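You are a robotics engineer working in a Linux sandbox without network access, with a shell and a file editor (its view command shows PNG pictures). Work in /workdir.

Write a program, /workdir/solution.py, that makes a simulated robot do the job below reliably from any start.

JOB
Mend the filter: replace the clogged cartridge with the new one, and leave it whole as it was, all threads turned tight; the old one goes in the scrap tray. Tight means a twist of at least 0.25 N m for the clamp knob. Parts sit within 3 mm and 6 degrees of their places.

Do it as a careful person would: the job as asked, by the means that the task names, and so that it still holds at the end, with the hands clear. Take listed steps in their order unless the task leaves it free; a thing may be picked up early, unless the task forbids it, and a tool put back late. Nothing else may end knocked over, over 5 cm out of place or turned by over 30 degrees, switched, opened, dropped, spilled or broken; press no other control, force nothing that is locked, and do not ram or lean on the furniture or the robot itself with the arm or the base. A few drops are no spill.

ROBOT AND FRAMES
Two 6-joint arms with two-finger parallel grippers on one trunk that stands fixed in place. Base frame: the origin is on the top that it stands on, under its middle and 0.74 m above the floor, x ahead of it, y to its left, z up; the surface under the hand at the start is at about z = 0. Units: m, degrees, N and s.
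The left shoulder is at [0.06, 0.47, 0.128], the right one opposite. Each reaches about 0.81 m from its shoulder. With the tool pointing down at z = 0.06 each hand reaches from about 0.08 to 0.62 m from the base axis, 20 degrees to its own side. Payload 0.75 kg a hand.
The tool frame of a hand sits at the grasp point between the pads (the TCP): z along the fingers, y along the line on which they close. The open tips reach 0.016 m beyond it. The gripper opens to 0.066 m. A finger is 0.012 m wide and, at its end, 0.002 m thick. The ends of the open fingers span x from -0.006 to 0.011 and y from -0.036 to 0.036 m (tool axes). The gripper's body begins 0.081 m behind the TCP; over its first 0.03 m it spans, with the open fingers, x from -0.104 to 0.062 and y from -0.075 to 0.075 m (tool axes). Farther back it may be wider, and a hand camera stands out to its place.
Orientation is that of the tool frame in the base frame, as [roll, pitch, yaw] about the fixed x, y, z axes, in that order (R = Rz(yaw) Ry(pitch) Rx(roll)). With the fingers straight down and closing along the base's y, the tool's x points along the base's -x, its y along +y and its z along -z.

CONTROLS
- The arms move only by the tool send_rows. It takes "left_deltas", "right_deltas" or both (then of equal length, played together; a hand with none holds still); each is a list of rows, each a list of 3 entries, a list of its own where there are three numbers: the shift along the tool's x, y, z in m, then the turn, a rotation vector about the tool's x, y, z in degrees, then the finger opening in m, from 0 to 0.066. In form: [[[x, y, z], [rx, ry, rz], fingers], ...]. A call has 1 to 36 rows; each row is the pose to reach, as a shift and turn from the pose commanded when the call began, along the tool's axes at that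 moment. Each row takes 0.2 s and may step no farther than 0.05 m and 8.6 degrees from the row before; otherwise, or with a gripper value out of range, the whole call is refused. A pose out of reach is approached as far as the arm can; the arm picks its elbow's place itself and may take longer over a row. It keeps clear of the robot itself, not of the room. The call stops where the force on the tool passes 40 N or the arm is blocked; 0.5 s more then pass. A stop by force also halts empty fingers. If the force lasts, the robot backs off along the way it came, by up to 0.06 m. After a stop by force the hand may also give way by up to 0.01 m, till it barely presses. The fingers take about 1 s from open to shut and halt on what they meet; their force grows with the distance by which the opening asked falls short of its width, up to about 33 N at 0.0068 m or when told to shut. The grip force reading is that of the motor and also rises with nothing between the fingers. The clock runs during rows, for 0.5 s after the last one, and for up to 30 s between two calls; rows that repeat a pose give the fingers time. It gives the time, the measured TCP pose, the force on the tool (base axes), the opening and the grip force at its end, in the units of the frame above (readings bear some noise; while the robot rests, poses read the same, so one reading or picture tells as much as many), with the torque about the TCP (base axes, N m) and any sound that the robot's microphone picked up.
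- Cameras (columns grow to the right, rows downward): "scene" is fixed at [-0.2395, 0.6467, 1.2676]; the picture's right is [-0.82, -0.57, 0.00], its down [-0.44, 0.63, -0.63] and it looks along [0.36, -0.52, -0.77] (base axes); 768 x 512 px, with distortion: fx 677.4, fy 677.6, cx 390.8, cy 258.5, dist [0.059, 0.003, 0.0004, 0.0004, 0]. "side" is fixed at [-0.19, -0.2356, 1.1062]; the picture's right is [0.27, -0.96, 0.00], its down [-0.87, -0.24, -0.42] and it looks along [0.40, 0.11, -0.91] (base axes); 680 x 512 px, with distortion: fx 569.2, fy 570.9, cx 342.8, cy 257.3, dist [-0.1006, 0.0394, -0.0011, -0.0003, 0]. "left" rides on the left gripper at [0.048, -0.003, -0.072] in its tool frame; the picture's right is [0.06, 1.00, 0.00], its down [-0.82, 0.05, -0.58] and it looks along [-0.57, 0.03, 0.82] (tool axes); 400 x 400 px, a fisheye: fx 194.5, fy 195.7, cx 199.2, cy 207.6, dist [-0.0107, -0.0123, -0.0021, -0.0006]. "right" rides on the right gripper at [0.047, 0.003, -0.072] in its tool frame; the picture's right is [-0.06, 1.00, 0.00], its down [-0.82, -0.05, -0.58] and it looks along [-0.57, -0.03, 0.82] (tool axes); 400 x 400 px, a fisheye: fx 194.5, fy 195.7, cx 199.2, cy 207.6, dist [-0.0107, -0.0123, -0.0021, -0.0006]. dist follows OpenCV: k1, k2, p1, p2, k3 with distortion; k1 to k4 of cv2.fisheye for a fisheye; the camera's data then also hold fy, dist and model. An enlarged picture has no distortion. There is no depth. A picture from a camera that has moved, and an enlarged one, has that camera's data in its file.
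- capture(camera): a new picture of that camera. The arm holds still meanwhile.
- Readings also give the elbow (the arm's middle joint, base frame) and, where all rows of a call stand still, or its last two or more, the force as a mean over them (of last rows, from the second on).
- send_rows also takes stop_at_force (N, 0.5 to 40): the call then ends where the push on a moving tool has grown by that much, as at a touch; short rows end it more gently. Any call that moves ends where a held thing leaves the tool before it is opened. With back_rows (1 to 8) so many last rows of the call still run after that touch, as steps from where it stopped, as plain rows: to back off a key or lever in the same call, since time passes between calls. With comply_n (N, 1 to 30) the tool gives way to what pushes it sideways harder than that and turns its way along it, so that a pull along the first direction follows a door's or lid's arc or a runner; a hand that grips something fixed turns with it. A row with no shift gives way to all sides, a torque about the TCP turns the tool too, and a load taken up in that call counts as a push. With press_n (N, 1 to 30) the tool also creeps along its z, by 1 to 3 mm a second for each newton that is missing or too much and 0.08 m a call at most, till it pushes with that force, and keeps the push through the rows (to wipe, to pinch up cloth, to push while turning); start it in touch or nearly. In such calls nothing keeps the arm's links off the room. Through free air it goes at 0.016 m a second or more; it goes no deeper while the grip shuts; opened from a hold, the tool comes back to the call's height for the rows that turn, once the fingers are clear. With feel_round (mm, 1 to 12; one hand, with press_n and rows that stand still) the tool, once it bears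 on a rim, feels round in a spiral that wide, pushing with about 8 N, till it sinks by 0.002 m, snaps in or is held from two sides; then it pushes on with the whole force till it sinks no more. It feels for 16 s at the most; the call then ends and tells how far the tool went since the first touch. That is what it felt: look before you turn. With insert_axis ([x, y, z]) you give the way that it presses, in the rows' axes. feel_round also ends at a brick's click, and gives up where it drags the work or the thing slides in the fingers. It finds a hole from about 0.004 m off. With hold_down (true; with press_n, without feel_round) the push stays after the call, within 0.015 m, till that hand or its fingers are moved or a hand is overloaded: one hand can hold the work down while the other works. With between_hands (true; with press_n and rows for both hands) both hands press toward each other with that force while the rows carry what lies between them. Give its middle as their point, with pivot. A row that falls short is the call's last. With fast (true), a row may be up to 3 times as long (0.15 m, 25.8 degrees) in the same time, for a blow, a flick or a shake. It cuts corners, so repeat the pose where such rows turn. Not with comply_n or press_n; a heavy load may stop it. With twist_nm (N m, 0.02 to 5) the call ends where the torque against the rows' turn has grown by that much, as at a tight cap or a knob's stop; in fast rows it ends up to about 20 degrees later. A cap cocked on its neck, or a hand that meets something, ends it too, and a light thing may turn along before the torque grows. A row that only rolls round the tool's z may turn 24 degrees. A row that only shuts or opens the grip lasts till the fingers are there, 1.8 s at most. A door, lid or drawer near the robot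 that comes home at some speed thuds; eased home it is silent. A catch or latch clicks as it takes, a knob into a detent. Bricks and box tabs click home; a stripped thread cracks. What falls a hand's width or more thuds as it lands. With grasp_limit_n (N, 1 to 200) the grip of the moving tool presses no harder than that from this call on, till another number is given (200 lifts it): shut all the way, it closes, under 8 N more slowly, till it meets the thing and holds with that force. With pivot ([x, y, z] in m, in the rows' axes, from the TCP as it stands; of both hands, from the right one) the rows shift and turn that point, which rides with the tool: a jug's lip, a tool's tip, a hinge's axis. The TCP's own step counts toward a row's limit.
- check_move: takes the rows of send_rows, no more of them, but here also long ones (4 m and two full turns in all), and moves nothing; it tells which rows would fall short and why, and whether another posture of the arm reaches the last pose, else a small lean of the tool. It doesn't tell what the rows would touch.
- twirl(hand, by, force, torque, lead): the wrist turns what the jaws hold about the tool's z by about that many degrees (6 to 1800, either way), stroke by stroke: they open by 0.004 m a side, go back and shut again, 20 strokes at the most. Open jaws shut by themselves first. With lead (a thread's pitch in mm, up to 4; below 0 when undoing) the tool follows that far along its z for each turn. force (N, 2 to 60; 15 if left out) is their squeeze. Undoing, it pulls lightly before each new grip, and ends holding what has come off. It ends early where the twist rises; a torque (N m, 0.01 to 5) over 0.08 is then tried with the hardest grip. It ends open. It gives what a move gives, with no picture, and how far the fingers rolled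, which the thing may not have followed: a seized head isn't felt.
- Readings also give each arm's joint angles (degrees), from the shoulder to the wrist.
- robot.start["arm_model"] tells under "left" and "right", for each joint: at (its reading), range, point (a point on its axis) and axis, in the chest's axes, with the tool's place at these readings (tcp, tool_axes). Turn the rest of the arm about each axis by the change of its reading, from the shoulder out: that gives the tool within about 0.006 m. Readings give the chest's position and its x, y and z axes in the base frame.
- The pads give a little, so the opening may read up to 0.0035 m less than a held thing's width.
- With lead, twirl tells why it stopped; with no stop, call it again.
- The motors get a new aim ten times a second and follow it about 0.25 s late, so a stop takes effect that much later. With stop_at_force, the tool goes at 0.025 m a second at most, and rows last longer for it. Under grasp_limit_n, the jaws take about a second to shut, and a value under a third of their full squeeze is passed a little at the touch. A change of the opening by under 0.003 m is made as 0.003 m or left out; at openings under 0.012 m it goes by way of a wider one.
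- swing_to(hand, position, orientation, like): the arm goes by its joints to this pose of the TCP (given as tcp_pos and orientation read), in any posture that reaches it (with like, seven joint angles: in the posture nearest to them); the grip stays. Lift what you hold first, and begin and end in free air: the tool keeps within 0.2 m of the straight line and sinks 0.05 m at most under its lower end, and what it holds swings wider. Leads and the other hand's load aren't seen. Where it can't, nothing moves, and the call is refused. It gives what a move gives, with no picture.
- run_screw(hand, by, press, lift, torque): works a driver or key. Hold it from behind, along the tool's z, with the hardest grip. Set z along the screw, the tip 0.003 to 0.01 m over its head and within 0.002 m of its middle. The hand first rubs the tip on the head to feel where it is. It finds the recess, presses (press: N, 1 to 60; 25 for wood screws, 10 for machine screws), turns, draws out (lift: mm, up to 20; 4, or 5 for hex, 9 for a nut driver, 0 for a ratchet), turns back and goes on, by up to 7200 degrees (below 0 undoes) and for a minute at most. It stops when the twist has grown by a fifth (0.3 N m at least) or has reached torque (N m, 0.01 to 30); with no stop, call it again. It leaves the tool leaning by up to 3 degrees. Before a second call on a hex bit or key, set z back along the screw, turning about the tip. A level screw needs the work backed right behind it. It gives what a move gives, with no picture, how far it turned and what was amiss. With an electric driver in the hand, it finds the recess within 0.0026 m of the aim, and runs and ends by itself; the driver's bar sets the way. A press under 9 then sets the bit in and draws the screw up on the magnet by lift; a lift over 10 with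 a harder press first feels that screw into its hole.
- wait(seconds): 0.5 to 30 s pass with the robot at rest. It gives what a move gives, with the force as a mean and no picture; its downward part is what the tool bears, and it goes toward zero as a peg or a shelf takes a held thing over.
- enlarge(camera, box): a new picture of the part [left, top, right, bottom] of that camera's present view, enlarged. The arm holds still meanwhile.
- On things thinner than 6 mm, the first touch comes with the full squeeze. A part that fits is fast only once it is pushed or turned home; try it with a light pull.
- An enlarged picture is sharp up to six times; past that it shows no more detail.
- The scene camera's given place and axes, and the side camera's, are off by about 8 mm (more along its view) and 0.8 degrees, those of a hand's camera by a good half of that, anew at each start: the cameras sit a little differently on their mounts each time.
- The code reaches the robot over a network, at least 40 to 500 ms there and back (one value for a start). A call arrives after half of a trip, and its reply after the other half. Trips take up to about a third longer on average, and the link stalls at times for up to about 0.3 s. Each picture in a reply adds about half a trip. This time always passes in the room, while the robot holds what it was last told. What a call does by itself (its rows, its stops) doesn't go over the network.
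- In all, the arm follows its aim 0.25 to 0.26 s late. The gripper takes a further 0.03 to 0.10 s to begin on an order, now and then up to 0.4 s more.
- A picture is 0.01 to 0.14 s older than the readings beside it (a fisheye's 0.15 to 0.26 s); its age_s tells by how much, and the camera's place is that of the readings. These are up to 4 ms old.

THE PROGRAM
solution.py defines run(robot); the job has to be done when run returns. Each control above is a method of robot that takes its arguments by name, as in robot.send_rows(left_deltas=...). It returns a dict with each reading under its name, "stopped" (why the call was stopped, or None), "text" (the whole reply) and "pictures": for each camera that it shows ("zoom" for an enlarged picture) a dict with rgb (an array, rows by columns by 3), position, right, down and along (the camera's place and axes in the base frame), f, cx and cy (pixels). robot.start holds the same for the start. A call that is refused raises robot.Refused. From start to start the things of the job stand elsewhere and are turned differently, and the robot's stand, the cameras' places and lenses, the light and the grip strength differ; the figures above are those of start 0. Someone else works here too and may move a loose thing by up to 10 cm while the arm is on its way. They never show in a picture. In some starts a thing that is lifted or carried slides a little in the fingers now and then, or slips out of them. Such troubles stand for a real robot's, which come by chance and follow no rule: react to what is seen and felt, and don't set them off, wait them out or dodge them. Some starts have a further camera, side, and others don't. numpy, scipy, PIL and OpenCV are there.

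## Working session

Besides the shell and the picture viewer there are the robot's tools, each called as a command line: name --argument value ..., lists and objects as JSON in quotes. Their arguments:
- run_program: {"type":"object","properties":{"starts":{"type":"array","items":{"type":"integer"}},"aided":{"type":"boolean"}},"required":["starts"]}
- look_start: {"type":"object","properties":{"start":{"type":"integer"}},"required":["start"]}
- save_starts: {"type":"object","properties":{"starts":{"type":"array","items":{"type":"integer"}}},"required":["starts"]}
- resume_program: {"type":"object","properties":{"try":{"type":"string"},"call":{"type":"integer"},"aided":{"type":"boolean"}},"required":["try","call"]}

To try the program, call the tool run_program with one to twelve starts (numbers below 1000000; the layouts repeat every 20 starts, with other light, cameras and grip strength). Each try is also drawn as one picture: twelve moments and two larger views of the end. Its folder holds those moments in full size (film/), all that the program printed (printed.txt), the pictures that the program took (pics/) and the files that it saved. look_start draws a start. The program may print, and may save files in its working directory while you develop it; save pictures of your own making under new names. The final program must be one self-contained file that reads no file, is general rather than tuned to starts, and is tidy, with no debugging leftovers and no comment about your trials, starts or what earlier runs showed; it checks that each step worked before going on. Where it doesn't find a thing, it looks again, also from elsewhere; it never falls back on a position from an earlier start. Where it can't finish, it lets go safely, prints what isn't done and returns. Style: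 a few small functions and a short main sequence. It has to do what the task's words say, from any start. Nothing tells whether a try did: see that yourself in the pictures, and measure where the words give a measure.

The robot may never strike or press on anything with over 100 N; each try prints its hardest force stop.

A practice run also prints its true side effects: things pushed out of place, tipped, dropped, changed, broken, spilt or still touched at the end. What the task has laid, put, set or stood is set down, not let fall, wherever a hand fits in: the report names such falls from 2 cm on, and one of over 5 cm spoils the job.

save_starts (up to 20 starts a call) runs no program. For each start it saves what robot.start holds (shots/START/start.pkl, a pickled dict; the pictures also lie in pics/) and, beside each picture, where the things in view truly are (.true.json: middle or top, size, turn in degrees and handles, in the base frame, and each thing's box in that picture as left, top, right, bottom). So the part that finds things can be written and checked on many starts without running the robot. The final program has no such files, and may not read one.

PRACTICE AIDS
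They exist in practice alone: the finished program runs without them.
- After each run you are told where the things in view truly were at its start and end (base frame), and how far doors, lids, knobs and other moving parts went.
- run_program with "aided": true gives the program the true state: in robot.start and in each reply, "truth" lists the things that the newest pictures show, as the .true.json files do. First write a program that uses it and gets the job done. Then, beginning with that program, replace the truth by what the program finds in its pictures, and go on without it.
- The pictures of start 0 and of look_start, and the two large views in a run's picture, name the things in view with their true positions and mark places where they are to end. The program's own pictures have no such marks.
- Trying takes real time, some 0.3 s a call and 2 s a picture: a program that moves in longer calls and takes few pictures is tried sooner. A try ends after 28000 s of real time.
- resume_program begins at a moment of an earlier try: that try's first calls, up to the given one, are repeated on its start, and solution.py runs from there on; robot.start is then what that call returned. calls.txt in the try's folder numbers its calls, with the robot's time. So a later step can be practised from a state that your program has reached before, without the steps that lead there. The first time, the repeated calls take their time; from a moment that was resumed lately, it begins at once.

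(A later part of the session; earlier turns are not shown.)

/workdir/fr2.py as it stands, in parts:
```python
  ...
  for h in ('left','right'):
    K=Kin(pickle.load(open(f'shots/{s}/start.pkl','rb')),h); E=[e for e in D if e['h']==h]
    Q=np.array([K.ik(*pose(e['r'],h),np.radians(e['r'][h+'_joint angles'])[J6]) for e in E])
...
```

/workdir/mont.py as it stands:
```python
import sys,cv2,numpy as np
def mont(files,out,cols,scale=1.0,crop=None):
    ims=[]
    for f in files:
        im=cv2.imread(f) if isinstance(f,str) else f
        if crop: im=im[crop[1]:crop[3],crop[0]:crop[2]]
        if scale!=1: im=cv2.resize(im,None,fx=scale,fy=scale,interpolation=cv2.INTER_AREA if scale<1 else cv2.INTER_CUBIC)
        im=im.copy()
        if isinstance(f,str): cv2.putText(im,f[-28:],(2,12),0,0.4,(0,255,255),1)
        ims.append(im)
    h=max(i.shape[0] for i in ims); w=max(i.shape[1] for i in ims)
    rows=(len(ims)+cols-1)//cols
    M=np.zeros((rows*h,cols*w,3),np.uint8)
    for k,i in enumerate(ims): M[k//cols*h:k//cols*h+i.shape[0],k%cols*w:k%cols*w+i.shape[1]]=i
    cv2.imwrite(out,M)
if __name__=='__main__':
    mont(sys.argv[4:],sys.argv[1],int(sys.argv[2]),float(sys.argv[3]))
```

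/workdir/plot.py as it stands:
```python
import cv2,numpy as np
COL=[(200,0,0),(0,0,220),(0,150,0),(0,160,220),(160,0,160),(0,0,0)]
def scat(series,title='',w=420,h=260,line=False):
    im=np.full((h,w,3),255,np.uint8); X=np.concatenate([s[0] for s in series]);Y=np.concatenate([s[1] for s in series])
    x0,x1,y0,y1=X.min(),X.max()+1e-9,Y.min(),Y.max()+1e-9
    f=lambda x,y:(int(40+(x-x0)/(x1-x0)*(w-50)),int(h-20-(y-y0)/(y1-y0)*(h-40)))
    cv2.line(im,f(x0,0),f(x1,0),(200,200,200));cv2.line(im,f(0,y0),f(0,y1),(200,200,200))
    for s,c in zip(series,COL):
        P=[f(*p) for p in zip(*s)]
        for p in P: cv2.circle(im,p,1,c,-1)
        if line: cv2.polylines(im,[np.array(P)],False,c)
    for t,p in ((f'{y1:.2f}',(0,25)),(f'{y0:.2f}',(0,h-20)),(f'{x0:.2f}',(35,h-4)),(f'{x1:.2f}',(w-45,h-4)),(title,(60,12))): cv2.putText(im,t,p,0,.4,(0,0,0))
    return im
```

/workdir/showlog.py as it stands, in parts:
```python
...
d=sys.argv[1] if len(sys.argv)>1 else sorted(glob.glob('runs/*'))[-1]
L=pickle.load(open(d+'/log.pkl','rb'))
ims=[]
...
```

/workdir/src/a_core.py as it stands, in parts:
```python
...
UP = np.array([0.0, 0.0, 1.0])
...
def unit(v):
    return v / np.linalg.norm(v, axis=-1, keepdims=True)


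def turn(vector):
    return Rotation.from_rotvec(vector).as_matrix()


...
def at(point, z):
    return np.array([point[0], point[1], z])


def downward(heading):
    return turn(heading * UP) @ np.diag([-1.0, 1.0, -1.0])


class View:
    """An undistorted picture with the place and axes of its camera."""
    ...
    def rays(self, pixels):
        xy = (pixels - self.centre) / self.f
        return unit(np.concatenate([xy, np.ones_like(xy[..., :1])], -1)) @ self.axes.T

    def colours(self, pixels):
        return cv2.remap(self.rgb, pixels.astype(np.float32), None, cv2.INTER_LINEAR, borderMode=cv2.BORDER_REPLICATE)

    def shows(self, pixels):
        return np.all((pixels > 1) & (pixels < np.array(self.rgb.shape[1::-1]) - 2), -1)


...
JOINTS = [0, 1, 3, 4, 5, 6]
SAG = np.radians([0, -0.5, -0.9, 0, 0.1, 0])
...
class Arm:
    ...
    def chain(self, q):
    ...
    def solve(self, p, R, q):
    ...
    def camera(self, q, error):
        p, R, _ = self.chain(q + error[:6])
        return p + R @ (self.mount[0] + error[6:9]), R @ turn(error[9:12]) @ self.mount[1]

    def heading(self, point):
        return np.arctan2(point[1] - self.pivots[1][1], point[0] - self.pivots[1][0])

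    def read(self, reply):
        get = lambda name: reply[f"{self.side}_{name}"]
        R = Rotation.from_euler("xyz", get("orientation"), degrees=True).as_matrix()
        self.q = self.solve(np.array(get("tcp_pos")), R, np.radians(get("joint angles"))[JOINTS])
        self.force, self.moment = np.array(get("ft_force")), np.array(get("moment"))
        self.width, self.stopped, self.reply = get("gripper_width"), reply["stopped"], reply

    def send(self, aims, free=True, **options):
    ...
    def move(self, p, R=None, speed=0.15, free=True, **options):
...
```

View /workdir/v/a.png

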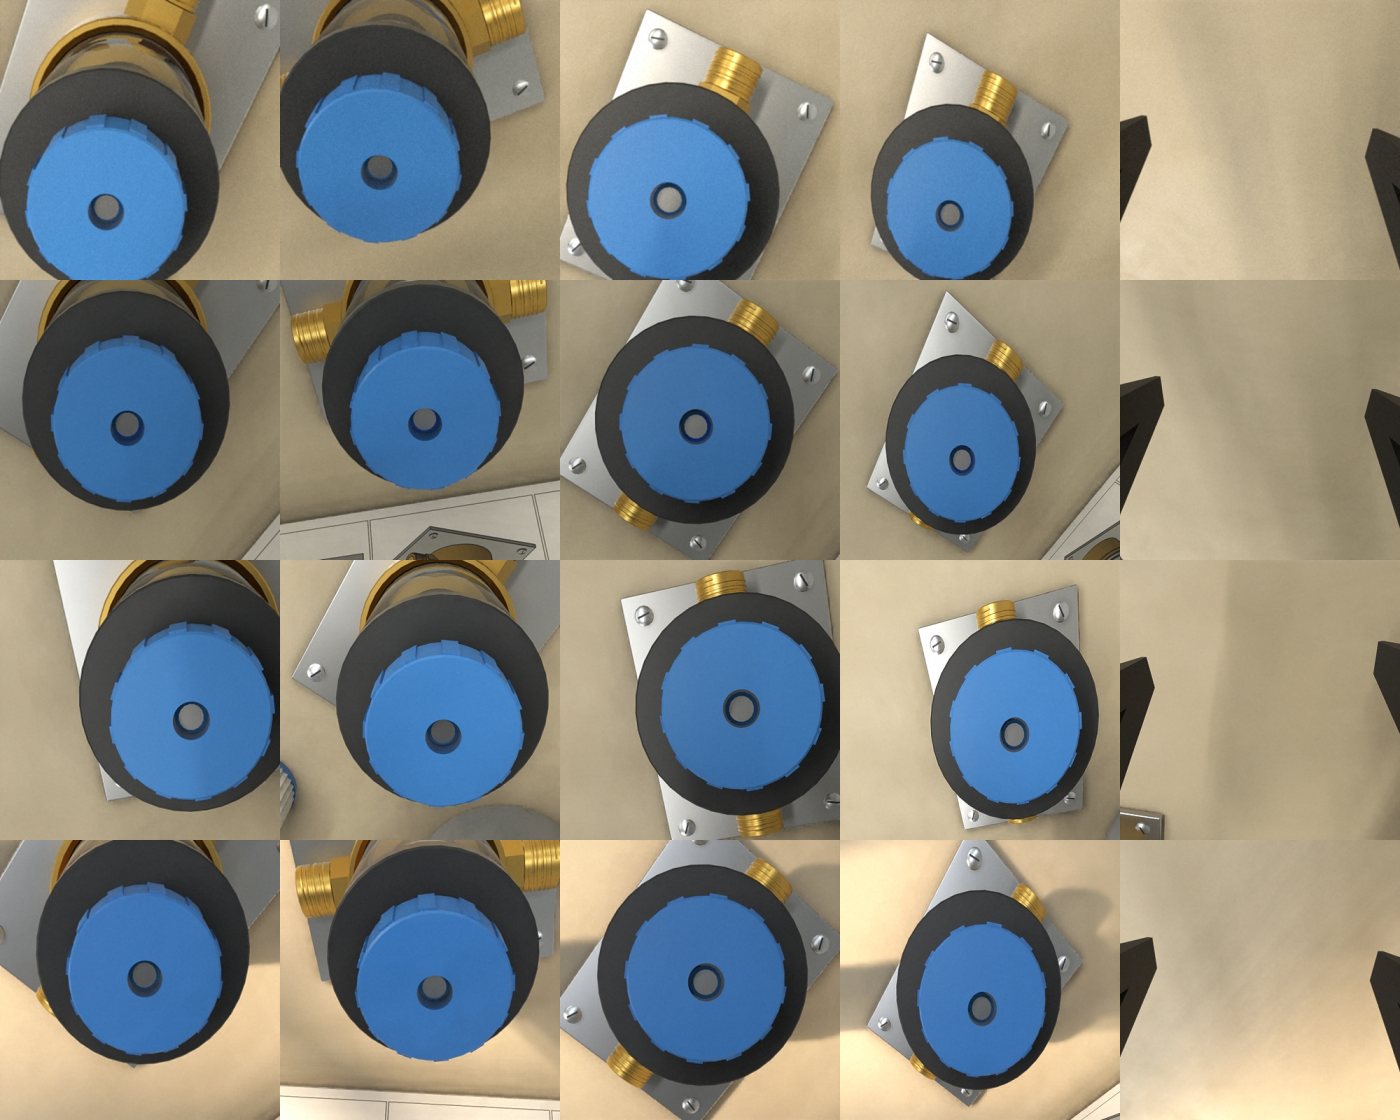

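```bash
cd /workdir && cat > src/b_vision.py <<'E'


def ramp(value, low, high):
    return np.clip((value - low) / (high - low), 0, 1)


def blueness(rgb):
    return ramp((rgb[..., 2] - rgb[..., 0]) / (rgb[..., 2] + rgb[..., 0] + 20), 0.1, 0.22)


def across(axis):
    u = unit(np.cross(axis, [1.0, 0, 0] if abs(axis[0]) < 0.8 else [0, 1.0, 0]))
    return np.array([u, np.cross(axis, u)])


def grid(half, step):
    count = int(half / step)
    return np.mgrid[-count:count + 1, -count:count + 1].transpose(1, 2, 0) * step


def spread(image, kernel):
    return cv2.filter2D(image.astype(np.float32), -1, kernel.astype(np.float32), borderType=cv2.BORDER_CONSTANT)


def spot_face(view, part, guess, axis, search):
    """The best match for the part's holed end face in the plane through guess, and its score."""
    step = max(0.0005, search / 150, 0.8 * np.linalg.norm(guess - view.origin) / view.f)
    points = guess + grid(search + part.radius, step) @ across(axis)
    pixels = view.pixels(points)
    flat = cv2.GaussianBlur(view.colours(pixels), None, 0.8)
    gu, gv = np.gradient(np.log(flat + 15), axis=(0, 1))
    tensor = np.array([(gu * gu).sum(-1), 2 * (gu * gv).sum(-1), (gv * gv).sum(-1)])
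    tensor *= view.shows(pixels) / (tensor[0] + tensor[2] + 0.03 ** 2)
    tint = part.tint(flat) * view.shows(pixels)
    u, v = grid(1.15 * part.radius + 3 * step, step).transpose(2, 0, 1)
    r = np.hypot(u, v) + 1e-9

    def rim(radius):
        band = np.exp(-0.5 * ((r - radius) / step) ** 2)
        shapes = (1.5 * u * u - 0.5 * r * r, 1.5 * u * v, 1.5 * v * v - 0.5 * r * r)
        return np.maximum(sum(spread(t, band * s / r ** 2 / band.sum()) for t, s in zip(tensor, shapes)), 0)

    face = (r > 1.3 * part.bore) & (r < 0.85 * part.radius)
    inner = rim(part.bore) * spread(tint * (1 - 0.7 * (tensor[0] + tensor[2])), face / face.sum())
    inner *= np.linalg.norm(points - guess, axis=-1) <= search
    scales = np.array([0.92, 0.96, 1.0, 1.04, 1.08])
    scores = np.array([inner * rim(scale * part.radius) for scale in scales])
    k, i, j = np.unravel_index(scores.argmax(), scores.shape)
    return view.origin + (points[i, j] - view.origin) / scales[k], float(scores[k, i, j]) ** 0.5


def outline(part, eye):
    """Points and tangents of the part's edges that face the eye, in the part's own axes."""
    points, tangents, ids = [], [], []
    for k, (depth, radius, sector) in enumerate(part.circles):
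        angles = np.arctan2(eye[1], eye[0]) + np.radians(np.arange(-sector, sector, 5) + 2.5)
        c, s = np.cos(angles), np.sin(angles)
        points.append(np.c_[radius * c, radius * s, 0 * c - depth])
        tangents.append(np.c_[-s, c, 0 * c])
        ids += [k] * len(c)
    return np.vstack(points), np.vstack(tangents), np.array(ids)


def edge_offsets(view, pixels, normals, reach):
    """How far along each normal the nearest clear edge lies, in pixels, and whether there is one."""
    steps = np.arange(-int(2 * reach) - 4, int(2 * reach) + 5) * 0.5
    line = pixels[:, None] + steps[:, None] * normals[:, None]
    beside = normals[:, None, ::-1] * [1, -1]
    profile = np.mean([view.colours(line + k * beside) for k in (-1.5, 0, 1.5)], 0)
    slope = np.linalg.norm(ndimage.gaussian_filter1d(profile, 2, 1, order=1), axis=-1)
    slope /= profile.mean((1, 2))[:, None] + 30
    before, middle, after = slope[:, :-2], slope[:, 1:-1], slope[:, 2:]
    peaks = (middle > before) & (middle >= after) & (middle > 0.005)
    merit = peaks * np.sqrt(np.minimum(middle, 0.04)) * np.exp(-(steps[1:-1] / reach) ** 2)
    k = np.arange(len(pixels)), merit.argmax(1)
    shift = 0.25 * (before[k] - after[k]) / np.minimum(before[k] - 2 * middle[k] + after[k], -1e-9)
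    return steps[1:-1][k[1]] + shift * peaks[k], peaks[k] & view.shows(pixels)


def fit_outline(view, part, top, axis, lean=0.0):
    """Refine a part's top and axis on its edges; lean is how far the axis may be off. Also gives the share found."""
    frame = np.vstack([across(axis), axis])
    points, tangents, ids = outline(part, frame @ (view.origin - top))
    points, tangents = points @ frame, tangents @ frame
    millimetre = 0.001 * view.f / ((top - view.origin) @ view.axes[:, 2])
    placed = lambda x, p: top + x[:3] * 0.001 + p @ turn(lean * x[3:] @ frame[:2]).T
    x = np.zeros(5)
    for reach in np.maximum(np.array([2.0, 1.2, 0.7, 0.5]) * millimetre, 1.5):
        pixels = view.pixels(placed(x, points))
        normals = unit(view.pixels(placed(x, points + 1e-4 * tangents)) - pixels)[:, ::-1] * [-1, 1]
        offsets, found = edge_offsets(view, pixels, normals, reach)
        misses = lambda x: ((view.pixels(placed(x, points)) - pixels) * normals).sum(1) - offsets
        x = least_squares(lambda x: np.r_[misses(x)[found] / (0.25 * reach), 0.05 * x[:3], x[3:]], x, loss="cauchy").x
    agree = found & (np.abs(misses(x)) < max(0.35 * millimetre, 0.8))
    fit_outline.last = (pixels + normals * offsets[:, None], view.pixels(placed(x, points)), agree, -misses(x) / millimetre, ids)
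    return top + x[:3] * 0.001, turn(lean * x[3:] @ frame[:2]) @ axis, agree.sum() / max(view.shows(pixels).sum(), 60)
E
cat > off.py <<'E'
import pickle,glob,sys
from mont import mont
from plot import scat
for f in sorted(glob.glob('src/[a-c]_*.py')): exec(compile(open(f).read(),f,'exec'))
np.set_printoptions(suppress=True,linewidth=200,precision=2)
class NS:
    def __init__(s,**k): s.__dict__.update(k)
def load(d):
    return pickle.load(open(d+'/log.pkl','rb')),NS(start=pickle.load(open(d+'/start.pkl','rb')))
def vw(e):
    v=View(e['pic'],e['origin'],e['axes'])
    if 'hidden' in e: v.hidden=np.unpackbits(e['hidden'])[:v.rgb[...,0].size].reshape(v.rgb.shape[:2])
    return v
def draw(v,txt='',fit=True):
    im=v.rgb[...,::-1].astype(np.uint8).copy()
    if fit:
        a,b,ok,_,_=fit_outline.last
        for p,o in zip(b,ok): cv2.circle(im,tuple(p.round().astype(int)),1,(0,255,0) if o else (0,0,255),-1)
    cv2.putText(im,txt,(2,14),0,.5,(0,0,255)); return im
E
cat > cal.py <<'E'
from off import *
KN=NS(radius=.0183,bore=.0042,tint=blueness,circles=[(0,.0042,180),(0,.0183,180),(.02,.029,130)])
ims=[];OUT={}
for d in sorted(glob.glob('runs/007*')):
    L,rb=load(d); A=Arm(rb,L[0]['cam']); K=at(L[0]['truth']['clamp knob']['centre'],.154); obs=[];rs=[]
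    for e in L:
        if e['tag']!='cal': continue
        v=vw(e); top,sc=spot_face(v,KN,K,UP,.03); top,ax,sh=fit_outline(v,KN,top,UP,.1)
        _,_,ok,m,ids=fit_outline.last; rs.append([np.median(m[ids==k]) for k in range(3)]+[sc,sh])
        obs.append((e['q'],(top-v.origin)@v.axes,ax@v.axes)); ims.append(draw(v))
    print(d,np.mean(rs,0),np.min(rs,0))
    def res(x,raw=0):
        o=[]
        for q,P,a in obs:
            c,R=A.camera(q,x[:12]); m=(K-c)@R-P; u=unit(P); B=np.vstack([across(u),u]); o.append(np.r_[B@m*1e3,np.degrees(R@a)[:2]])
        if raw: return np.array(o)
        return np.r_[(np.array(o)[:,:3]/[.2,.2,.5]).ravel(),x/np.r_[np.radians([1,1,1,4,4,4]),[.005]*3,np.radians([.4]*3)]]
    f=least_squares(res,np.zeros(12),x_scale=.01);x=f.x; r=res(x,1); sd=np.sqrt(np.diag(np.linalg.inv(f.jac.T@f.jac)))
    print('  ',np.degrees(x[:6]),x[6:9]*1e3,np.degrees(x[9:]),'rms',r.std(0),'tilt',r.mean(0)[3:]); OUT[d]=x
print(np.degrees(sd[:6]),sd[6:9]*1e3,np.degrees(sd[9:]))
pickle.dump(OUT,open('cal7.pkl','wb'))
E
time python3 cal.py
```

```text
runs/007_start0 [-0.02  0.02 -0.11  0.83  0.87] [-0.07 -0.04 -0.24  0.75  0.75]
   [-1.22  1.01 -1.1  -0.03  2.6  -0.68] [ 5.1  -0.66  6.24] [-0.27 -0.34  0.01] rms [0.56 0.26 2.41 0.81 1.83] tilt [ 1.12 -0.66]
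runs/007_start12 [-0.01  0.03 -0.3   0.85  0.83] [-0.04 -0.   -0.7   0.76  0.79]
   [ 1.76  0.82 -0.4  -3.97 -0.65 -2.48] [ 1.97 -6.08  3.19] [-0.4   0.22  0.06] rms [0.53 0.23 1.32 1.23 0.95] tilt [-1.37 -0.39]
runs/007_start19 [-0.01  0.01 -0.21  0.86  0.87] [-0.03 -0.01 -0.5   0.79  0.79]
   [-0.09  0.76 -0.16 -1.65  0.68 -0.52] [-3.98 -0.96  3.28] [ 0.32  0.42 -0.  ] rms [0.6  0.26 1.36 1.73 1.53] tilt [ 1.   -0.01]
runs/007_start2 [-0.02  0.03 -0.15  0.85  0.84] [-0.04  0.01 -0.33  0.8   0.78]
   [ 0.95  1.   -0.99 -2.11  0.44 -4.88] [ 3.87 -0.59 -2.8 ] [ 0.31 -0.72  0.05] rms [0.47 0.17 1.1  0.99 1.7 ] tilt [-1.42  0.38]
runs/007_start4 [-0.01  0.04 -0.26  0.87  0.84] [-0.03  0.01 -0.49  0.81  0.78]
   [ 0.79  0.73 -0.27 -1.27 -0.61  0.11] [2.26 0.49 1.47] [ 0.66 -0.63 -0.  ] rms [0.49 0.25 1.68 1.45 1.75] tilt [-0.59  0.05]
[0.05 0.2  0.23 0.09 0.26 0.44] [0.51 0.52 0.32] [0.18 0.24 0.4 ]
real	0m8.232s
user	0m8.158s
sys	0m0.176s
```

```bash
cd /workdir && sed -i 's/,(.02,.029,130)\]/]/; s/fit_outline(v,KN,top,UP,.1)/fit_outline(v,KN,top,UP,.03)/' cal.py && python3 cal.py 2>&1 | grep -v -i -e warn -e '^  r'; cat >> cal.py <<'E'
im=[]
for d in list(OUT)[1:4]:
    L,rb=load(d); A=Arm(rb,L[0]['cam']); K=at(L[0]['truth']['clamp knob']['centre'],.154)
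    for e in (L[6],L[7],L[13]):
        v=View(e['pic'],*A.camera(e['q'],OUT[d])); g=grid(.025,.0001); f=v.colours(v.pixels(K+g@across(UP))); f=np.clip(f*1.3,0,255).astype(np.uint8)[...,::-1].copy()
        for a in np.arange(0,6.28,.2):
            for r in (42,183): f[int(250.5+r*np.sin(a)),int(250.5+r*np.cos(a))]=(0,0,255)
        im.append(f)
mont(im[:6],'v/a.png',3)
E
python3 cal.py >/dev/null 2>&1
```

```text
runs/007_start0 [-0.03  0.01   nan  0.83  0.93] [-0.07 -0.02   nan  0.75  0.8 ]
   [-1.2   1.09 -1.21 -0.05  2.73 -0.71] [ 5.42 -0.53  6.2 ] [-0.23 -0.46  0.01] rms [0.53 0.25 1.59 0.6  0.58] tilt [ 0.06 -0.9 ]
runs/007_start12 [-0.03  0.01   nan  0.85  0.93] [-0.05 -0.     nan  0.76  0.8 ]
   [ 1.77  1.01 -0.66 -4.   -0.36 -2.56] [ 2.06 -6.    3.99] [-0.34  0.07  0.06] rms [0.6  0.23 0.89 0.68 0.53] tilt [ 1.01 -0.23]
runs/007_start19 [-0.02  0.     nan  0.86  0.95] [-0.04 -0.01   nan  0.79  0.86]
   [-0.08  0.81 -0.22 -1.67  0.75 -0.49] [-3.83 -0.99  3.33] [ 0.3   0.34 -0.  ] rms [0.6  0.26 1.31 0.43 0.59] tilt [-0.32  0.12]
runs/007_start2 [-0.03  0.01   nan  0.85  0.93] [-0.04 -0.01   nan  0.8   0.83]
   [ 0.98  1.06 -1.07 -2.16  0.54 -4.88] [ 3.78 -0.5  -2.45] [ 0.35 -0.74  0.05] rms [0.5  0.17 1.05 0.57 0.48] tilt [ 0.38 -0.37]
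runs/007_start4 [-0.02  0.01   nan  0.87  0.93] [-0.04 -0.     nan  0.81  0.77]
   [ 0.83  1.07 -0.68 -1.33 -0.14  0.02] [2.58 0.58 2.06] [ 0.71 -0.89 -0.  ] rms [0.51 0.26 0.97 0.81 0.54] tilt [1.04 0.02]
[0.05 0.2  0.22 0.09 0.26 0.44] [0.51 0.52 0.32] [0.18 0.24 0.4 ]
```

View /workdir/v/a.png

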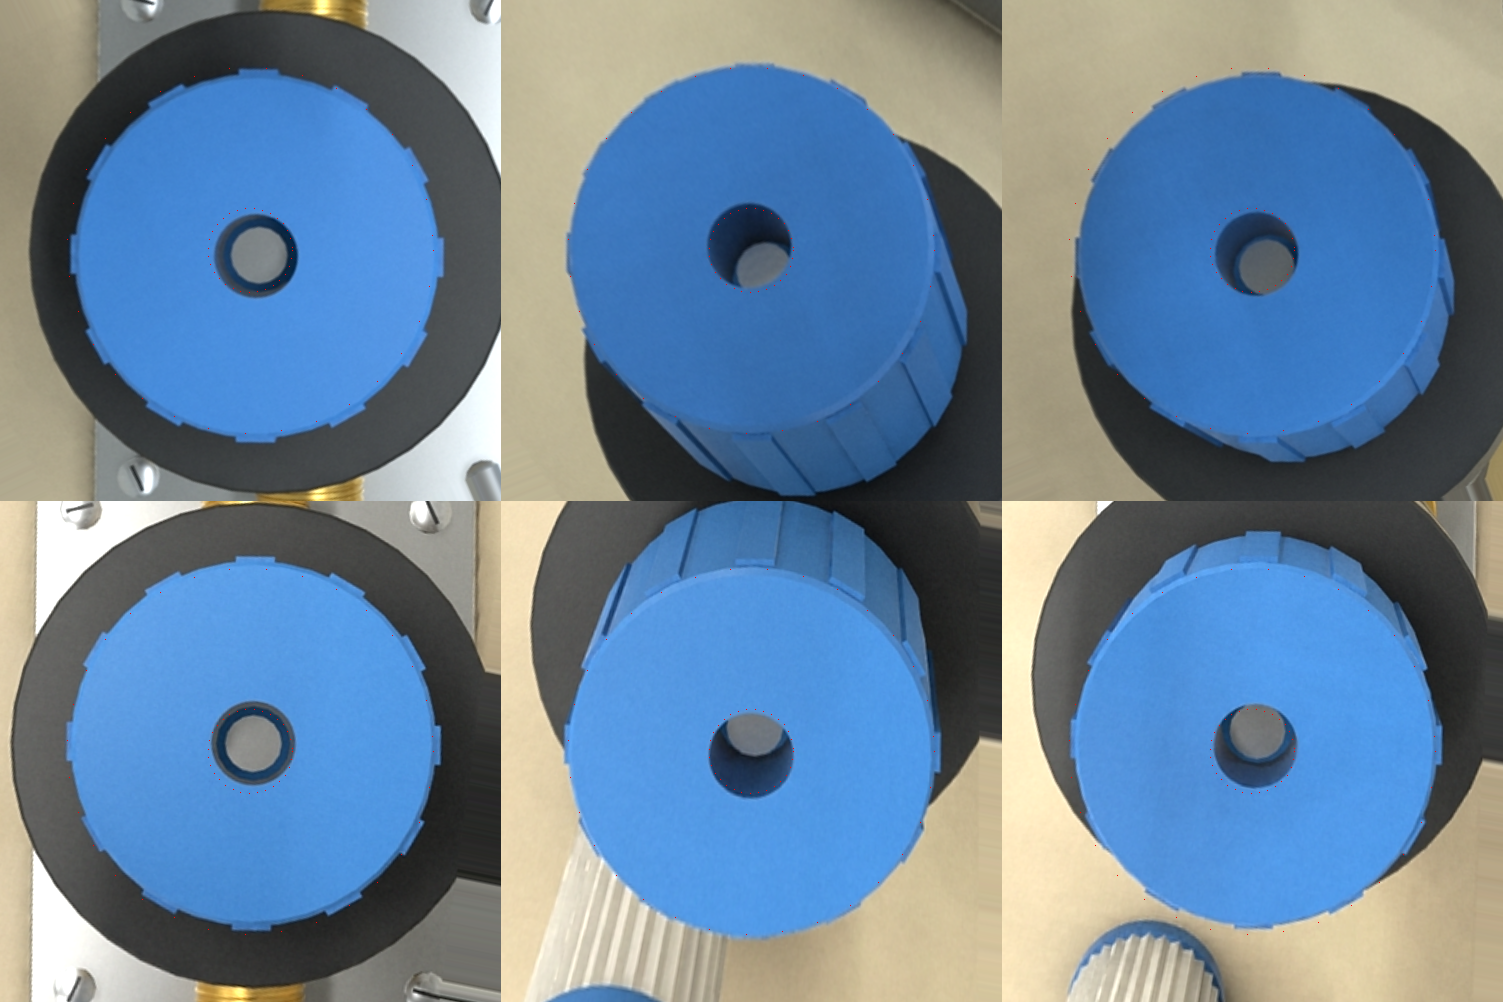

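```bash
cd /workdir && cat > cal.py <<'E'
from off import *
KN=NS(radius=.018,bore=.0042,tint=blueness,circles=[(0,.0041,180),(.0005,.018,180)])
HO=NS(circles=[(0,.0041,180)])
OUT={};OBS={}
for d in sorted(glob.glob('runs/007*')):
    L,rb=load(d); A=Arm(rb,L[0]['cam']); K=at(L[0]['truth']['clamp knob']['centre'],.154); obs=[];rs=[]
    for e in L:
        if e['tag']!='cal': continue
        v=vw(e); top,sc=spot_face(v,KN,K,UP,.03); top,ax,sh=fit_outline(v,KN,top,UP,.05); top,ax,sh=fit_outline(v,HO,top,ax)
        obs.append((e['q'],(top-v.origin)@v.axes,ax@v.axes))
    def res(x,raw=0):
        o=[]
        for q,P,a in obs:
            c,R=A.camera(q,x[:12]); m=(K-c)@R-P; u=unit(P); B=np.vstack([across(u),u]); o.append(np.r_[B@m*1e3,np.degrees(R@a)[:2]])
        if raw: return np.array(o)
        return np.r_[(np.array(o)[:,:3]/[.2,.2,5]).ravel(),x/np.r_[np.radians([1,1,1,4,4,4]),[.005]*3,np.radians([.4]*3)]]
    f=least_squares(res,np.zeros(12),x_scale=.01);x=f.x; r=res(x,1); sd=np.sqrt(np.diag(np.linalg.inv(f.jac.T@f.jac)))
    print(d[-7:],np.degrees(x[:6]),x[6:9]*1e3,np.degrees(x[9:]),'rms',r.std(0),'mean',r.mean(0)[2:]); OUT[d]=x; OBS[d]=obs
    print(r[:,0]);print(r[:,1])
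print(np.degrees(sd[:6]),sd[6:9]*1e3,np.degrees(sd[9:]))
pickle.dump((OUT,OBS),open('cal7.pkl','wb'))
E
python3 cal.py
```

```text
_start0 [-1.21  0.5  -0.58  0.02  2.02 -0.64] [ 5.4  -0.16  2.73] [-0.2   0.09  0.01] rms [0.3  0.21 1.33 0.46 0.36] mean [ 6.31  0.07 -0.19]
[ 0.02  0.09 -0.18 -0.11  0.02 -0.05  0.67 -0.39 -0.   -0.43 -0.37 -0.06  0.39  0.38]
[-0.05  0.08  0.03 -0.14  0.47 -0.37  0.14  0.14 -0.2   0.21 -0.23 -0.02  0.09 -0.16]
start12 [ 1.77  0.29  0.23 -3.99 -1.39 -2.25] [ 2.29 -5.88 -0.14] [-0.24  0.65  0.05] rms [0.22 0.16 0.97 0.25 0.26] mean [6.84 0.7  0.42]
[-0.12 -0.04  0.17  0.06  0.31  0.29  0.21 -0.41 -0.11 -0.31 -0.29 -0.04  0.12  0.15]
[ 0.04  0.36 -0.02  0.05  0.24 -0.2  -0.2  -0.01  0.01  0.2  -0.14 -0.11 -0.06 -0.16]
start19 [-0.05  0.45  0.23 -1.8   0.24 -0.6 ] [-2.93 -1.11 -0.25] [ 0.17  0.43 -0.  ] rms [0.3  0.23 1.19 0.34 0.34] mean [ 6.78 -0.15 -0.61]
[ 0.03  0.04 -0.18  0.    0.38  0.2   0.62 -0.47 -0.09 -0.4  -0.41 -0.01  0.02  0.28]
[ 0.29  0.11 -0.15 -0.21  0.39 -0.51  0.07  0.07 -0.11  0.13 -0.29  0.02  0.01  0.19]
_start2 [ 0.96  0.48 -0.4  -2.11 -0.29 -4.69] [ 4.42 -0.68 -6.18] [ 0.28 -0.31  0.05] rms [0.21 0.09 1.2  0.47 0.33] mean [6.74 0.14 0.17]
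[ 0.03  0.19  0.15  0.03  0.06  0.01  0.05 -0.18 -0.14 -0.26 -0.28 -0.32  0.42  0.22]
[ 0.09  0.04  0.02 -0.03 -0.06 -0.13 -0.06  0.17  0.05  0.11 -0.12 -0.11  0.04 -0.02]
_start4 [ 0.8   0.63 -0.14 -1.25 -0.78  0.16] [ 3.09  0.58 -1.33] [ 0.67 -0.58 -0.01] rms [0.22 0.25 1.18 0.43 0.31] mean [6.28 0.58 0.44]
[-0.09 -0.06  0.02  0.05 -0.17 -0.09 -0.06  0.13 -0.43  0.02  0.5  -0.16  0.39 -0.07]
[ 0.31 -0.17  0.14 -0.12 -0.15  0.22 -0.71  0.01 -0.21  0.13  0.19  0.2   0.03  0.13]
[0.05 0.25 0.28 0.09 0.32 0.44] [0.61 0.53 0.53] [0.18 0.29 0.4 ]
```

```bash
cd /workdir && cat > cal2.py <<'E'
from off import *
OUT,OBS=pickle.load(open('cal7.pkl','rb'))
for d,obs in OBS.items():
    L,rb=load(d); A=Arm(rb,L[0]['cam']); K=at(L[0]['truth']['clamp knob']['centre'],.154)
    def res(x,raw=0):
        o=[]
        for q,P,a in obs:
            c,R=A.camera(q,x[:12]); m=(K-c)@R-P*(1+x[12]); u=unit(P); B=np.vstack([across(u),u]); o.append(np.r_[B@m*1e3,np.degrees(R@a)[:2]])
        if raw: return np.array(o)
        return np.r_[(np.array(o)[:,:3]/[.2,.2,.5]).ravel(),x/np.r_[np.radians([1,1,1,4,4,4]),[.005]*3,np.radians([.4]*3),1]]
    f=least_squares(res,np.zeros(13),x_scale=.01);x=f.x; r=res(x,1); sd=np.sqrt(np.diag(np.linalg.inv(f.jac.T@f.jac)))
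    print(d[-7:],np.degrees(x[:6]),x[6:9]*1e3,np.degrees(x[9:12]),x[12:]*100,'rms',r.std(0),'mean',r.mean(0)[2:]); OUT[d]=x[:12]
    print(r[:,0])
print(np.degrees(sd[:6]),sd[6:9]*1e3,np.degrees(sd[9:12]),sd[12:]*100)
pickle.dump(OUT,open('cal7b.pkl','wb'))
E
python3 cal2.py
```

```text
_start0 [-1.22  0.03 -0.09  0.04  1.46 -0.57] [ 4.83 -0.04  1.34] [-0.17  0.54  0.  ] [5.7] rms [0.3  0.19 0.45 0.44 0.36] mean [-0.03  0.05 -0.07]
[-0.01  0.01 -0.31 -0.17 -0.02 -0.04  0.63 -0.48  0.25 -0.28 -0.38  0.15  0.35  0.25]
start12 [ 1.77  0.2   0.34 -4.   -1.52 -2.22] [ 2.25 -5.8  -0.67] [-0.19  0.76  0.05] [5.77] rms [0.2  0.15 0.39 0.28 0.28] mean [0.02 0.72 0.44]
[-0.12 -0.09  0.12  0.03  0.27  0.27  0.17 -0.45  0.04 -0.23 -0.28  0.07  0.1   0.08]
start19 [-0.04  0.1   0.62 -1.83 -0.21 -0.68] [-3.53 -1.12 -1.24] [ 0.15  0.83 -0.  ] [6.] rms [0.28 0.21 0.35 0.32 0.34] mean [-0.01 -0.16 -0.64]
[ 0.01 -0.01 -0.28 -0.04  0.32  0.21  0.53 -0.51  0.13 -0.33 -0.38  0.14 -0.    0.18]
_start2 [ 0.96  0.11 -0.   -2.11 -0.77 -4.59] [ 3.92 -0.55 -7.37] [0.33 0.12 0.05] [5.86] rms [0.16 0.11 0.4  0.42 0.32] mean [-0.    0.12  0.21]
[ 0.04  0.12  0.06  0.02  0.01  0.01 -0.03 -0.24  0.01 -0.21 -0.24 -0.12  0.41  0.1 ]
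_start4 [ 0.8   0.19  0.37 -1.24 -1.37  0.31] [ 2.46  0.63 -2.46] [ 0.68 -0.11 -0.01] [5.74] rms [0.22 0.25 0.32 0.31 0.27] mean [-0.01  0.54  0.53]
[-0.16 -0.11 -0.07  0.02 -0.22 -0.1  -0.21  0.13 -0.23  0.16  0.54  0.01  0.36 -0.15]
[0.05 0.22 0.25 0.09 0.28 0.44] [0.53 0.52 0.5 ] [0.18 0.25 0.4 ] [0.34]
```

```bash
cd /workdir && cat > fing.py <<'E'
from off import *
OUT=pickle.load(open('cal7b.pkl','rb')); ims=[]
for d,x in OUT.items():
    L,rb=load(d); A=Arm(rb,L[0]['cam'])
    o=A.mount[0]+x[6:9]; R=turn(x[9:12])@A.mount[1]; C={}
    for e in L:
        if e['tag']!='fing': continue
        v=View(e['pic'],o,R); g=cv2.resize(v.rgb.mean(2),None,fx=4,fy=4,interpolation=cv2.INTER_CUBIC); m=(g<(np.median(g)+35)/2).astype(np.uint8)
        for c in cv2.findContours(m,0,1)[0]:
            if len(c)<200: continue
            P=(cv2.approxPolyDP(c,4,True)[:,0]+.5)/4-.5; P=P[v.shows(P)]; r=v.rays(P); s=np.sign((o+r[0]*.1)[1]); X=o+r*((s*e['width']/2-o[1])/r[:,1])[:,None]
            X2=o+r*((.016-o[2])/r[:,2])[:,None]
            for nm,ref in (('near',[.006,s*e['width']/2]),('far',[-.006,s*e['width']/2])):
                k=np.linalg.norm(X2[:,:2]-ref-np.array([0,-s*.003]),axis=1).argmin(); C.setdefault((nm,s),[]).append((r[k],e['width']))
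    out=[]
    for (nm,s),ob in sorted(C.items()):
        f=least_squares(lambda X:np.ravel([unit(X+[0,s*w/2,0]-o)-r for r,w in ob])*100,[0,0,.016]); out.append(f'{nm}{s:+.0f} {f.x*1e3} {f.fun.std():.2f}')
    print(d[-7:],*out)
E
python3 fing.py
```

```text
_start0 far-1 [-2.01 -0.54 16.28] 0.10 far+1 [-2.05 -0.41 15.8 ] 0.05 near-1 [ 7.98 -0.75 16.27] 0.05 near+1 [ 7.88 -0.32 16.12] 0.06
start12 far-1 [-2.19  0.12 17.43] 0.09 far+1 [-1.87  0.19 17.56] 0.08 near-1 [ 7.63 -0.11 17.71] 0.11 near+1 [ 8.21  0.13 17.39] 0.06
start19 far-1 [-14.92  -0.3    9.48] 10.50 far+1 [-1.17 -0.1  16.8 ] 0.06 near-1 [-9.29 -0.84 11.44] 12.99 near+1 [ 8.82 -0.02 16.99] 0.06
_start2 far-1 [-1.63 -0.25 16.23] 0.12 far+1 [-1.45 -0.32 15.91] 0.02 near-1 [ 8.79 -0.36 15.9 ] 0.01 near+1 [ 8.72 -0.32 15.85] 0.02
_start4 far-1 [-1.19  0.4  14.9 ] 0.04 far+1 [-1.14  0.21 14.91] 0.03 near-1 [ 8.82  0.24 15.14] 0.02 near+1 [ 8.8   0.25 15.09] 0.03
```

```bash
cd /workdir && cat > st.py <<'E'
from off import *
ims=[];S=[]
for d in sorted(glob.glob(sys.argv[1])):
    L,rb=load(d); C=pickle.load(open(d+'/calls.pkl','rb')); A=Arm(rb,L[0]['cam']); rows=[]
    for c in C:
        if c['name']!='send_rows' or A.side+'_deltas' not in c['kw']: continue
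        r=c['kw'][A.side+'_deltas']; q0=A.q; p,R,_=A.chain(q0+SAG); q1=A.solve(p+R@r[-1][0],R@turn(np.radians(r[-1][1])),q0); A.read(c['r'])
        rows.append((len(r),np.degrees(q1-q0-SAG),np.degrees(A.q-q0)))
    S.append(rows)
for j in range(5):
  for rows in S[:2]:
    rr=[r for r in rows if r[0]<=int(sys.argv[2])][:55]; a=np.cumsum([r[1][j] for r in rr]); b=np.cumsum([r[2][j] for r in rr]); t=np.arange(len(a))*1.
    ims.append(scat([(t,a),(t,b)],f'j{j}',700,200,True))
mont(ims,'v/a.png',2)
E
python3 st.py 'runs/007*' 1; cat >> fing.py <<'E'
    e=[e for e in L if e['tag']=='fing'][1]; v=View(e['pic'],o,R); m=v.rgb.mean(2)<(np.median(v.rgb)+35)/2; w=e['width']
    for s in (-1,1):
        half=m[:,:200][:,::-1] if s<0 else m[:,200:]
        u=half[398].argmax(); r=v.rays(np.array([199.5+s*u,398.])); X=o+r*(s*w/2-o[1])/r[1]
        u=half[:,-2].argmax(); r=v.rays(np.array([199.5+s*198.5,u-.5])); n=np.array([1,0,.25]); Y=o+r*((np.array([.0084,0,.0162])-o)@n)/(r@n)
        print('    far edge',X*1e3,'outer edge',(Y-[0,s*w/2,0])*1e3,end='')
    print()
E
python3 fing.py | grep edge
```

```text
    far edge [ -2.52 -20.1  -30.96] outer edge [ 15.12  -9.98 -10.67]    far edge [ -7.54  20.1  -25.54] outer edge [ 15.37   8.54 -11.69]
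    far edge [ -1.89 -20.   -34.62] outer edge [ 17.52 -12.19 -20.28]    far edge [ -7.57  20.   -28.81] outer edge [12.72  7.22 -1.09]
    far edge [ -9.13 -19.95 -32.54] outer edge [ 15.05  -8.99 -10.39]    far edge [ -5.47  19.95 -36.94] outer edge [13.97  9.81 -6.1 ]
    far edge [ -2.6  -20.   -40.75] outer edge [ 16.23 -12.45 -15.12]    far edge [ -7.16  20.   -35.46] outer edge [ 15.27  10.06 -11.26]
    far edge [ -5.09 -20.   -35.32] outer edge [ 15.49 -10.47 -12.16]    far edge [ -4.29  20.   -33.7 ] outer edge [14.58  9.83 -8.54]
```

View /workdir/v/a.png

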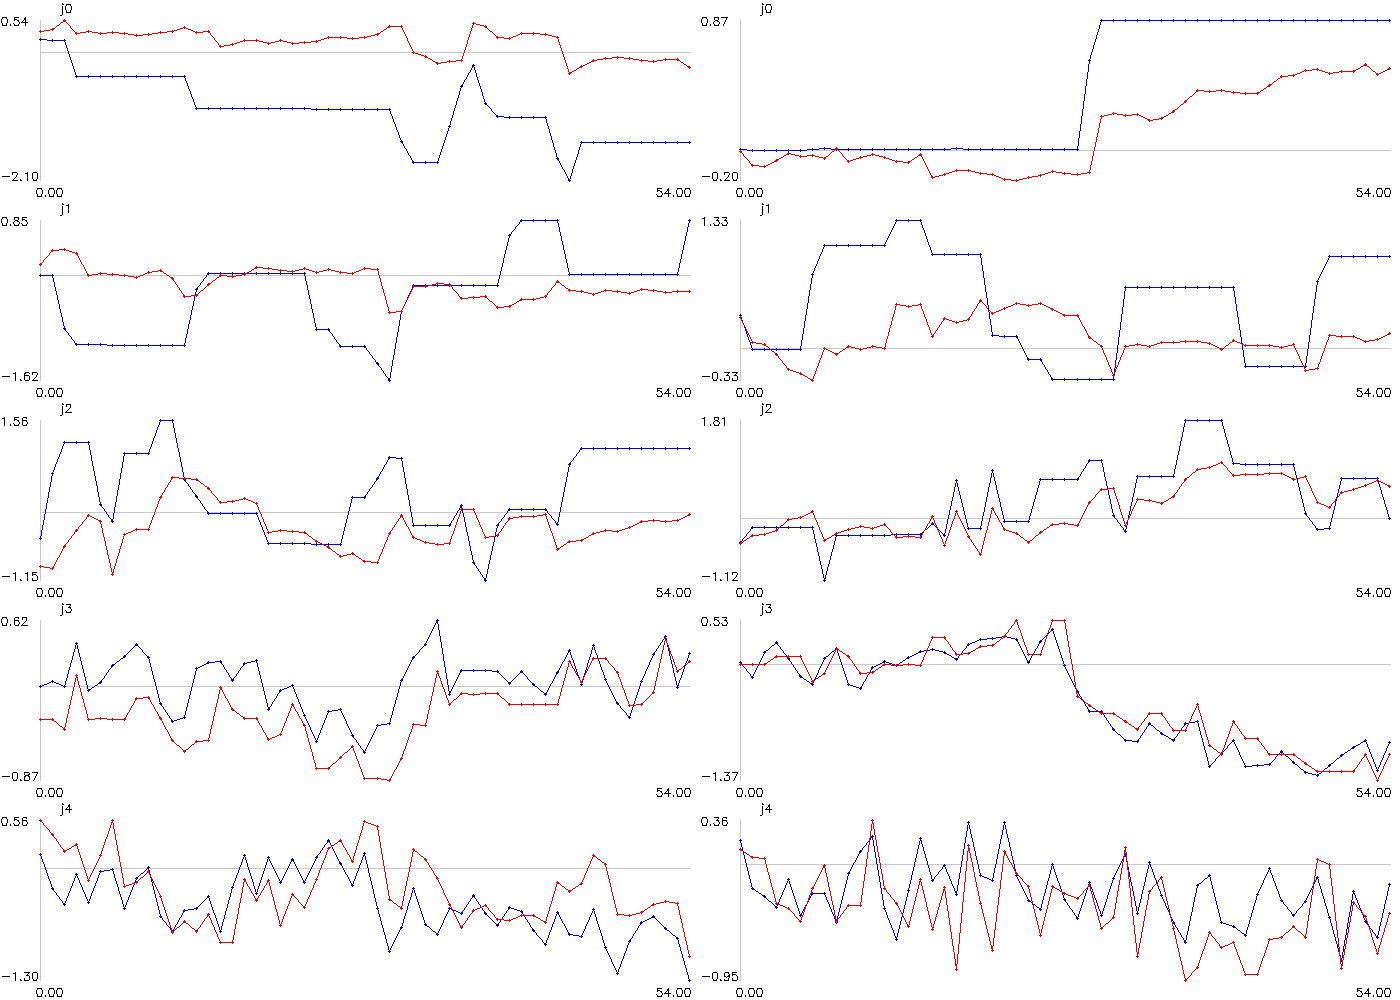

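```bash
cd /workdir && cat > fing2.py <<'E'
from off import *
OUT=pickle.load(open('cal7b.pkl','rb')); D=[]
for i,(d,x) in enumerate(OUT.items()):
    L,rb=load(d); A=Arm(rb,L[0]['cam'])
    for e in L:
        if e['tag']!='fing': continue
        g=e['pic']['rgb'].mean(2); m=g<(np.median(g)+35)/2
        sd=ndimage.distance_transform_edt(~m)-ndimage.distance_transform_edt(m); sd-=.5*np.sign(sd)
        D.append((i,A,x,e,ndimage.gaussian_filter(sd,1)))
def res(y):
    near,far,far2,out1,out2=y[:15].reshape(5,3)*1e-3; o=[]
    for i,A,x,e,sd in D:
        c=y[15+6*i:21+6*i]; v=View(e['pic'],A.mount[0]+x[6:9]+c[:3]*1e-3,turn(x[9:12]+np.radians(c[3:]))@A.mount[1]); t=np.linspace(.08,.92,10)[:,None]
        P=np.vstack([a+(b-a)*t for a,b in ((near,far),(far,far2),(out1,out2),(near,out1))])+[0,e['width']/2,0]; P=np.vstack([P,P*[1,-1,1]]); u=v.pixels(P)
        o.append(ndimage.map_coordinates(sd,u.T[::-1],order=1)*v.shows(u))
    return np.r_[np.ravel(o),(y[:15]-y0[:15])*np.r_[[.1]*6,.1,.1,5,5,.1,5,5,.1,5],(y[15:].reshape(-1,6)/[.5,.5,.5,.25,.25,.4]).ravel()]
y0=np.r_[8.4,0,16.2,-1.6,0,16.2,-7,1,-15,8.4,1.3,16.2,15,9,-10,np.zeros(30)]
f=least_squares(res,y0,loss='soft_l1',diff_step=None); print(f.x[:15].reshape(5,3),f.x[15:].reshape(-1,6),np.median(abs(f.fun)),sep='\n')
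for i,x in enumerate(OUT.values()): print(np.degrees(x[9:12])+f.x[18+6*i:21+6*i])
E
python3 fing2.py
cat > t1.py <<'E'

def run(robot):
    A=Arm(robot,'left'); p=np.array([.19,.15,.22]); A.move(p,downward(A.heading(p))); out={}
    for j in (0,1,2,3,4):
        rec=[]; st=np.radians(.1 if j<3 else .05)
        for s in [0]*3+[1]*16+[-1]*22+[1]*6:
            A.send([A.aim+np.eye(6)[j]*s*st],free=False); rec.append(np.degrees([A.aim[j],A.q[j],np.radians(A.reply['left_joint angles'][JOINTS[j]]),A.q[(j+2)%5]]))
        out[j]=np.array(rec)
    pickle.dump(out,open('o.pkl','wb'))
E
cat src/a_core.py t1.py src/dev.py > solution.py
```

```text
[[  8.48   0.05  16.08]
 [ -1.39  -0.02  16.02]
 [-12.45   3.05 -14.88]
 [  8.53   1.46  16.27]
 [ 13.95  12.63 -10.03]]
[[ 0.58  0.6   0.13  0.11 -0.06 -0.09]
 [ 1.1  -0.12 -1.09 -0.26 -0.33  0.46]
 [ 0.18  0.66 -0.88  0.01 -0.12  0.7 ]
 [-0.02  0.32 -0.42  0.04  0.03 -0.03]
 [-0.72 -0.73  0.28 -0.22  0.38 -0.08]]
0.1750004993779193
[-0.06  0.48 -0.09]
[-0.45  0.43  0.51]
[0.17 0.71 0.7 ]
[0.37 0.15 0.02]
[ 0.46  0.27 -0.09]
```

run_program --starts '[0]' --aided true

```text
start 0: the program ran to its end; ended at 191 s after 236 calls; force stops 0; side effects: none; picture: runs/008_start0/film.png
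truly, at the start (base frame, m): new cartridge middle [0.152, 0.015, 0.036], turned -60.0 degrees; strainer hood middle [0.185, 0.15, 0.092], turned -90.0 degrees; spacer ring middle [0.185, 0.15, 0.115], turned -90.0 degrees; filter bowl middle [0.185, 0.15, 0.082], turned -90.0 degrees; clamp knob middle [0.185, 0.15, 0.144], turned -90.0 degrees; clogged cartridge middle [0.185, 0.15, 0.066], turned -90.0 degrees; scrap tray top [0.131, -0.143, 0.004], turned -175.0 degrees; leaflet middle [0.492, 0.201, 0.133], turned -97.0 degrees
truly, at the end (base frame, m): new cartridge middle [0.152, 0.015, 0.036], turned -60.0 degrees; strainer hood middle [0.185, 0.15, 0.092], turned -90.0 degrees; spacer ring middle [0.185, 0.15, 0.115], turned -90.0 degrees; filter bowl middle [0.185, 0.15, 0.082], turned -90.0 degrees; clamp knob middle [0.185, 0.15, 0.144], turned -90.0 degrees; clogged cartridge middle [0.185, 0.15, 0.066], turned -90.0 degrees; scrap tray top [0.131, -0.143, 0.004], turned -175.0 degrees; leaflet middle [0.492, 0.201, 0.133], turned -97.0 degrees; scrap tray middle [0.131, -0.143, 0.018], turned -175.0 degrees
```

```bash
cd /workdir && python3 - <<'E'
from off import *
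o=pickle.load(open('runs/008_start0/o.pkl','rb'))
mont([scat([(np.arange(len(r))*1.,r[:,k]-r[0,[1,1,1,3][k]]) for k in range(4)],f'j{j}',600,250,True) for j,r in o.items()],'v/a.png',2)
E
```

```text
(no output)
```

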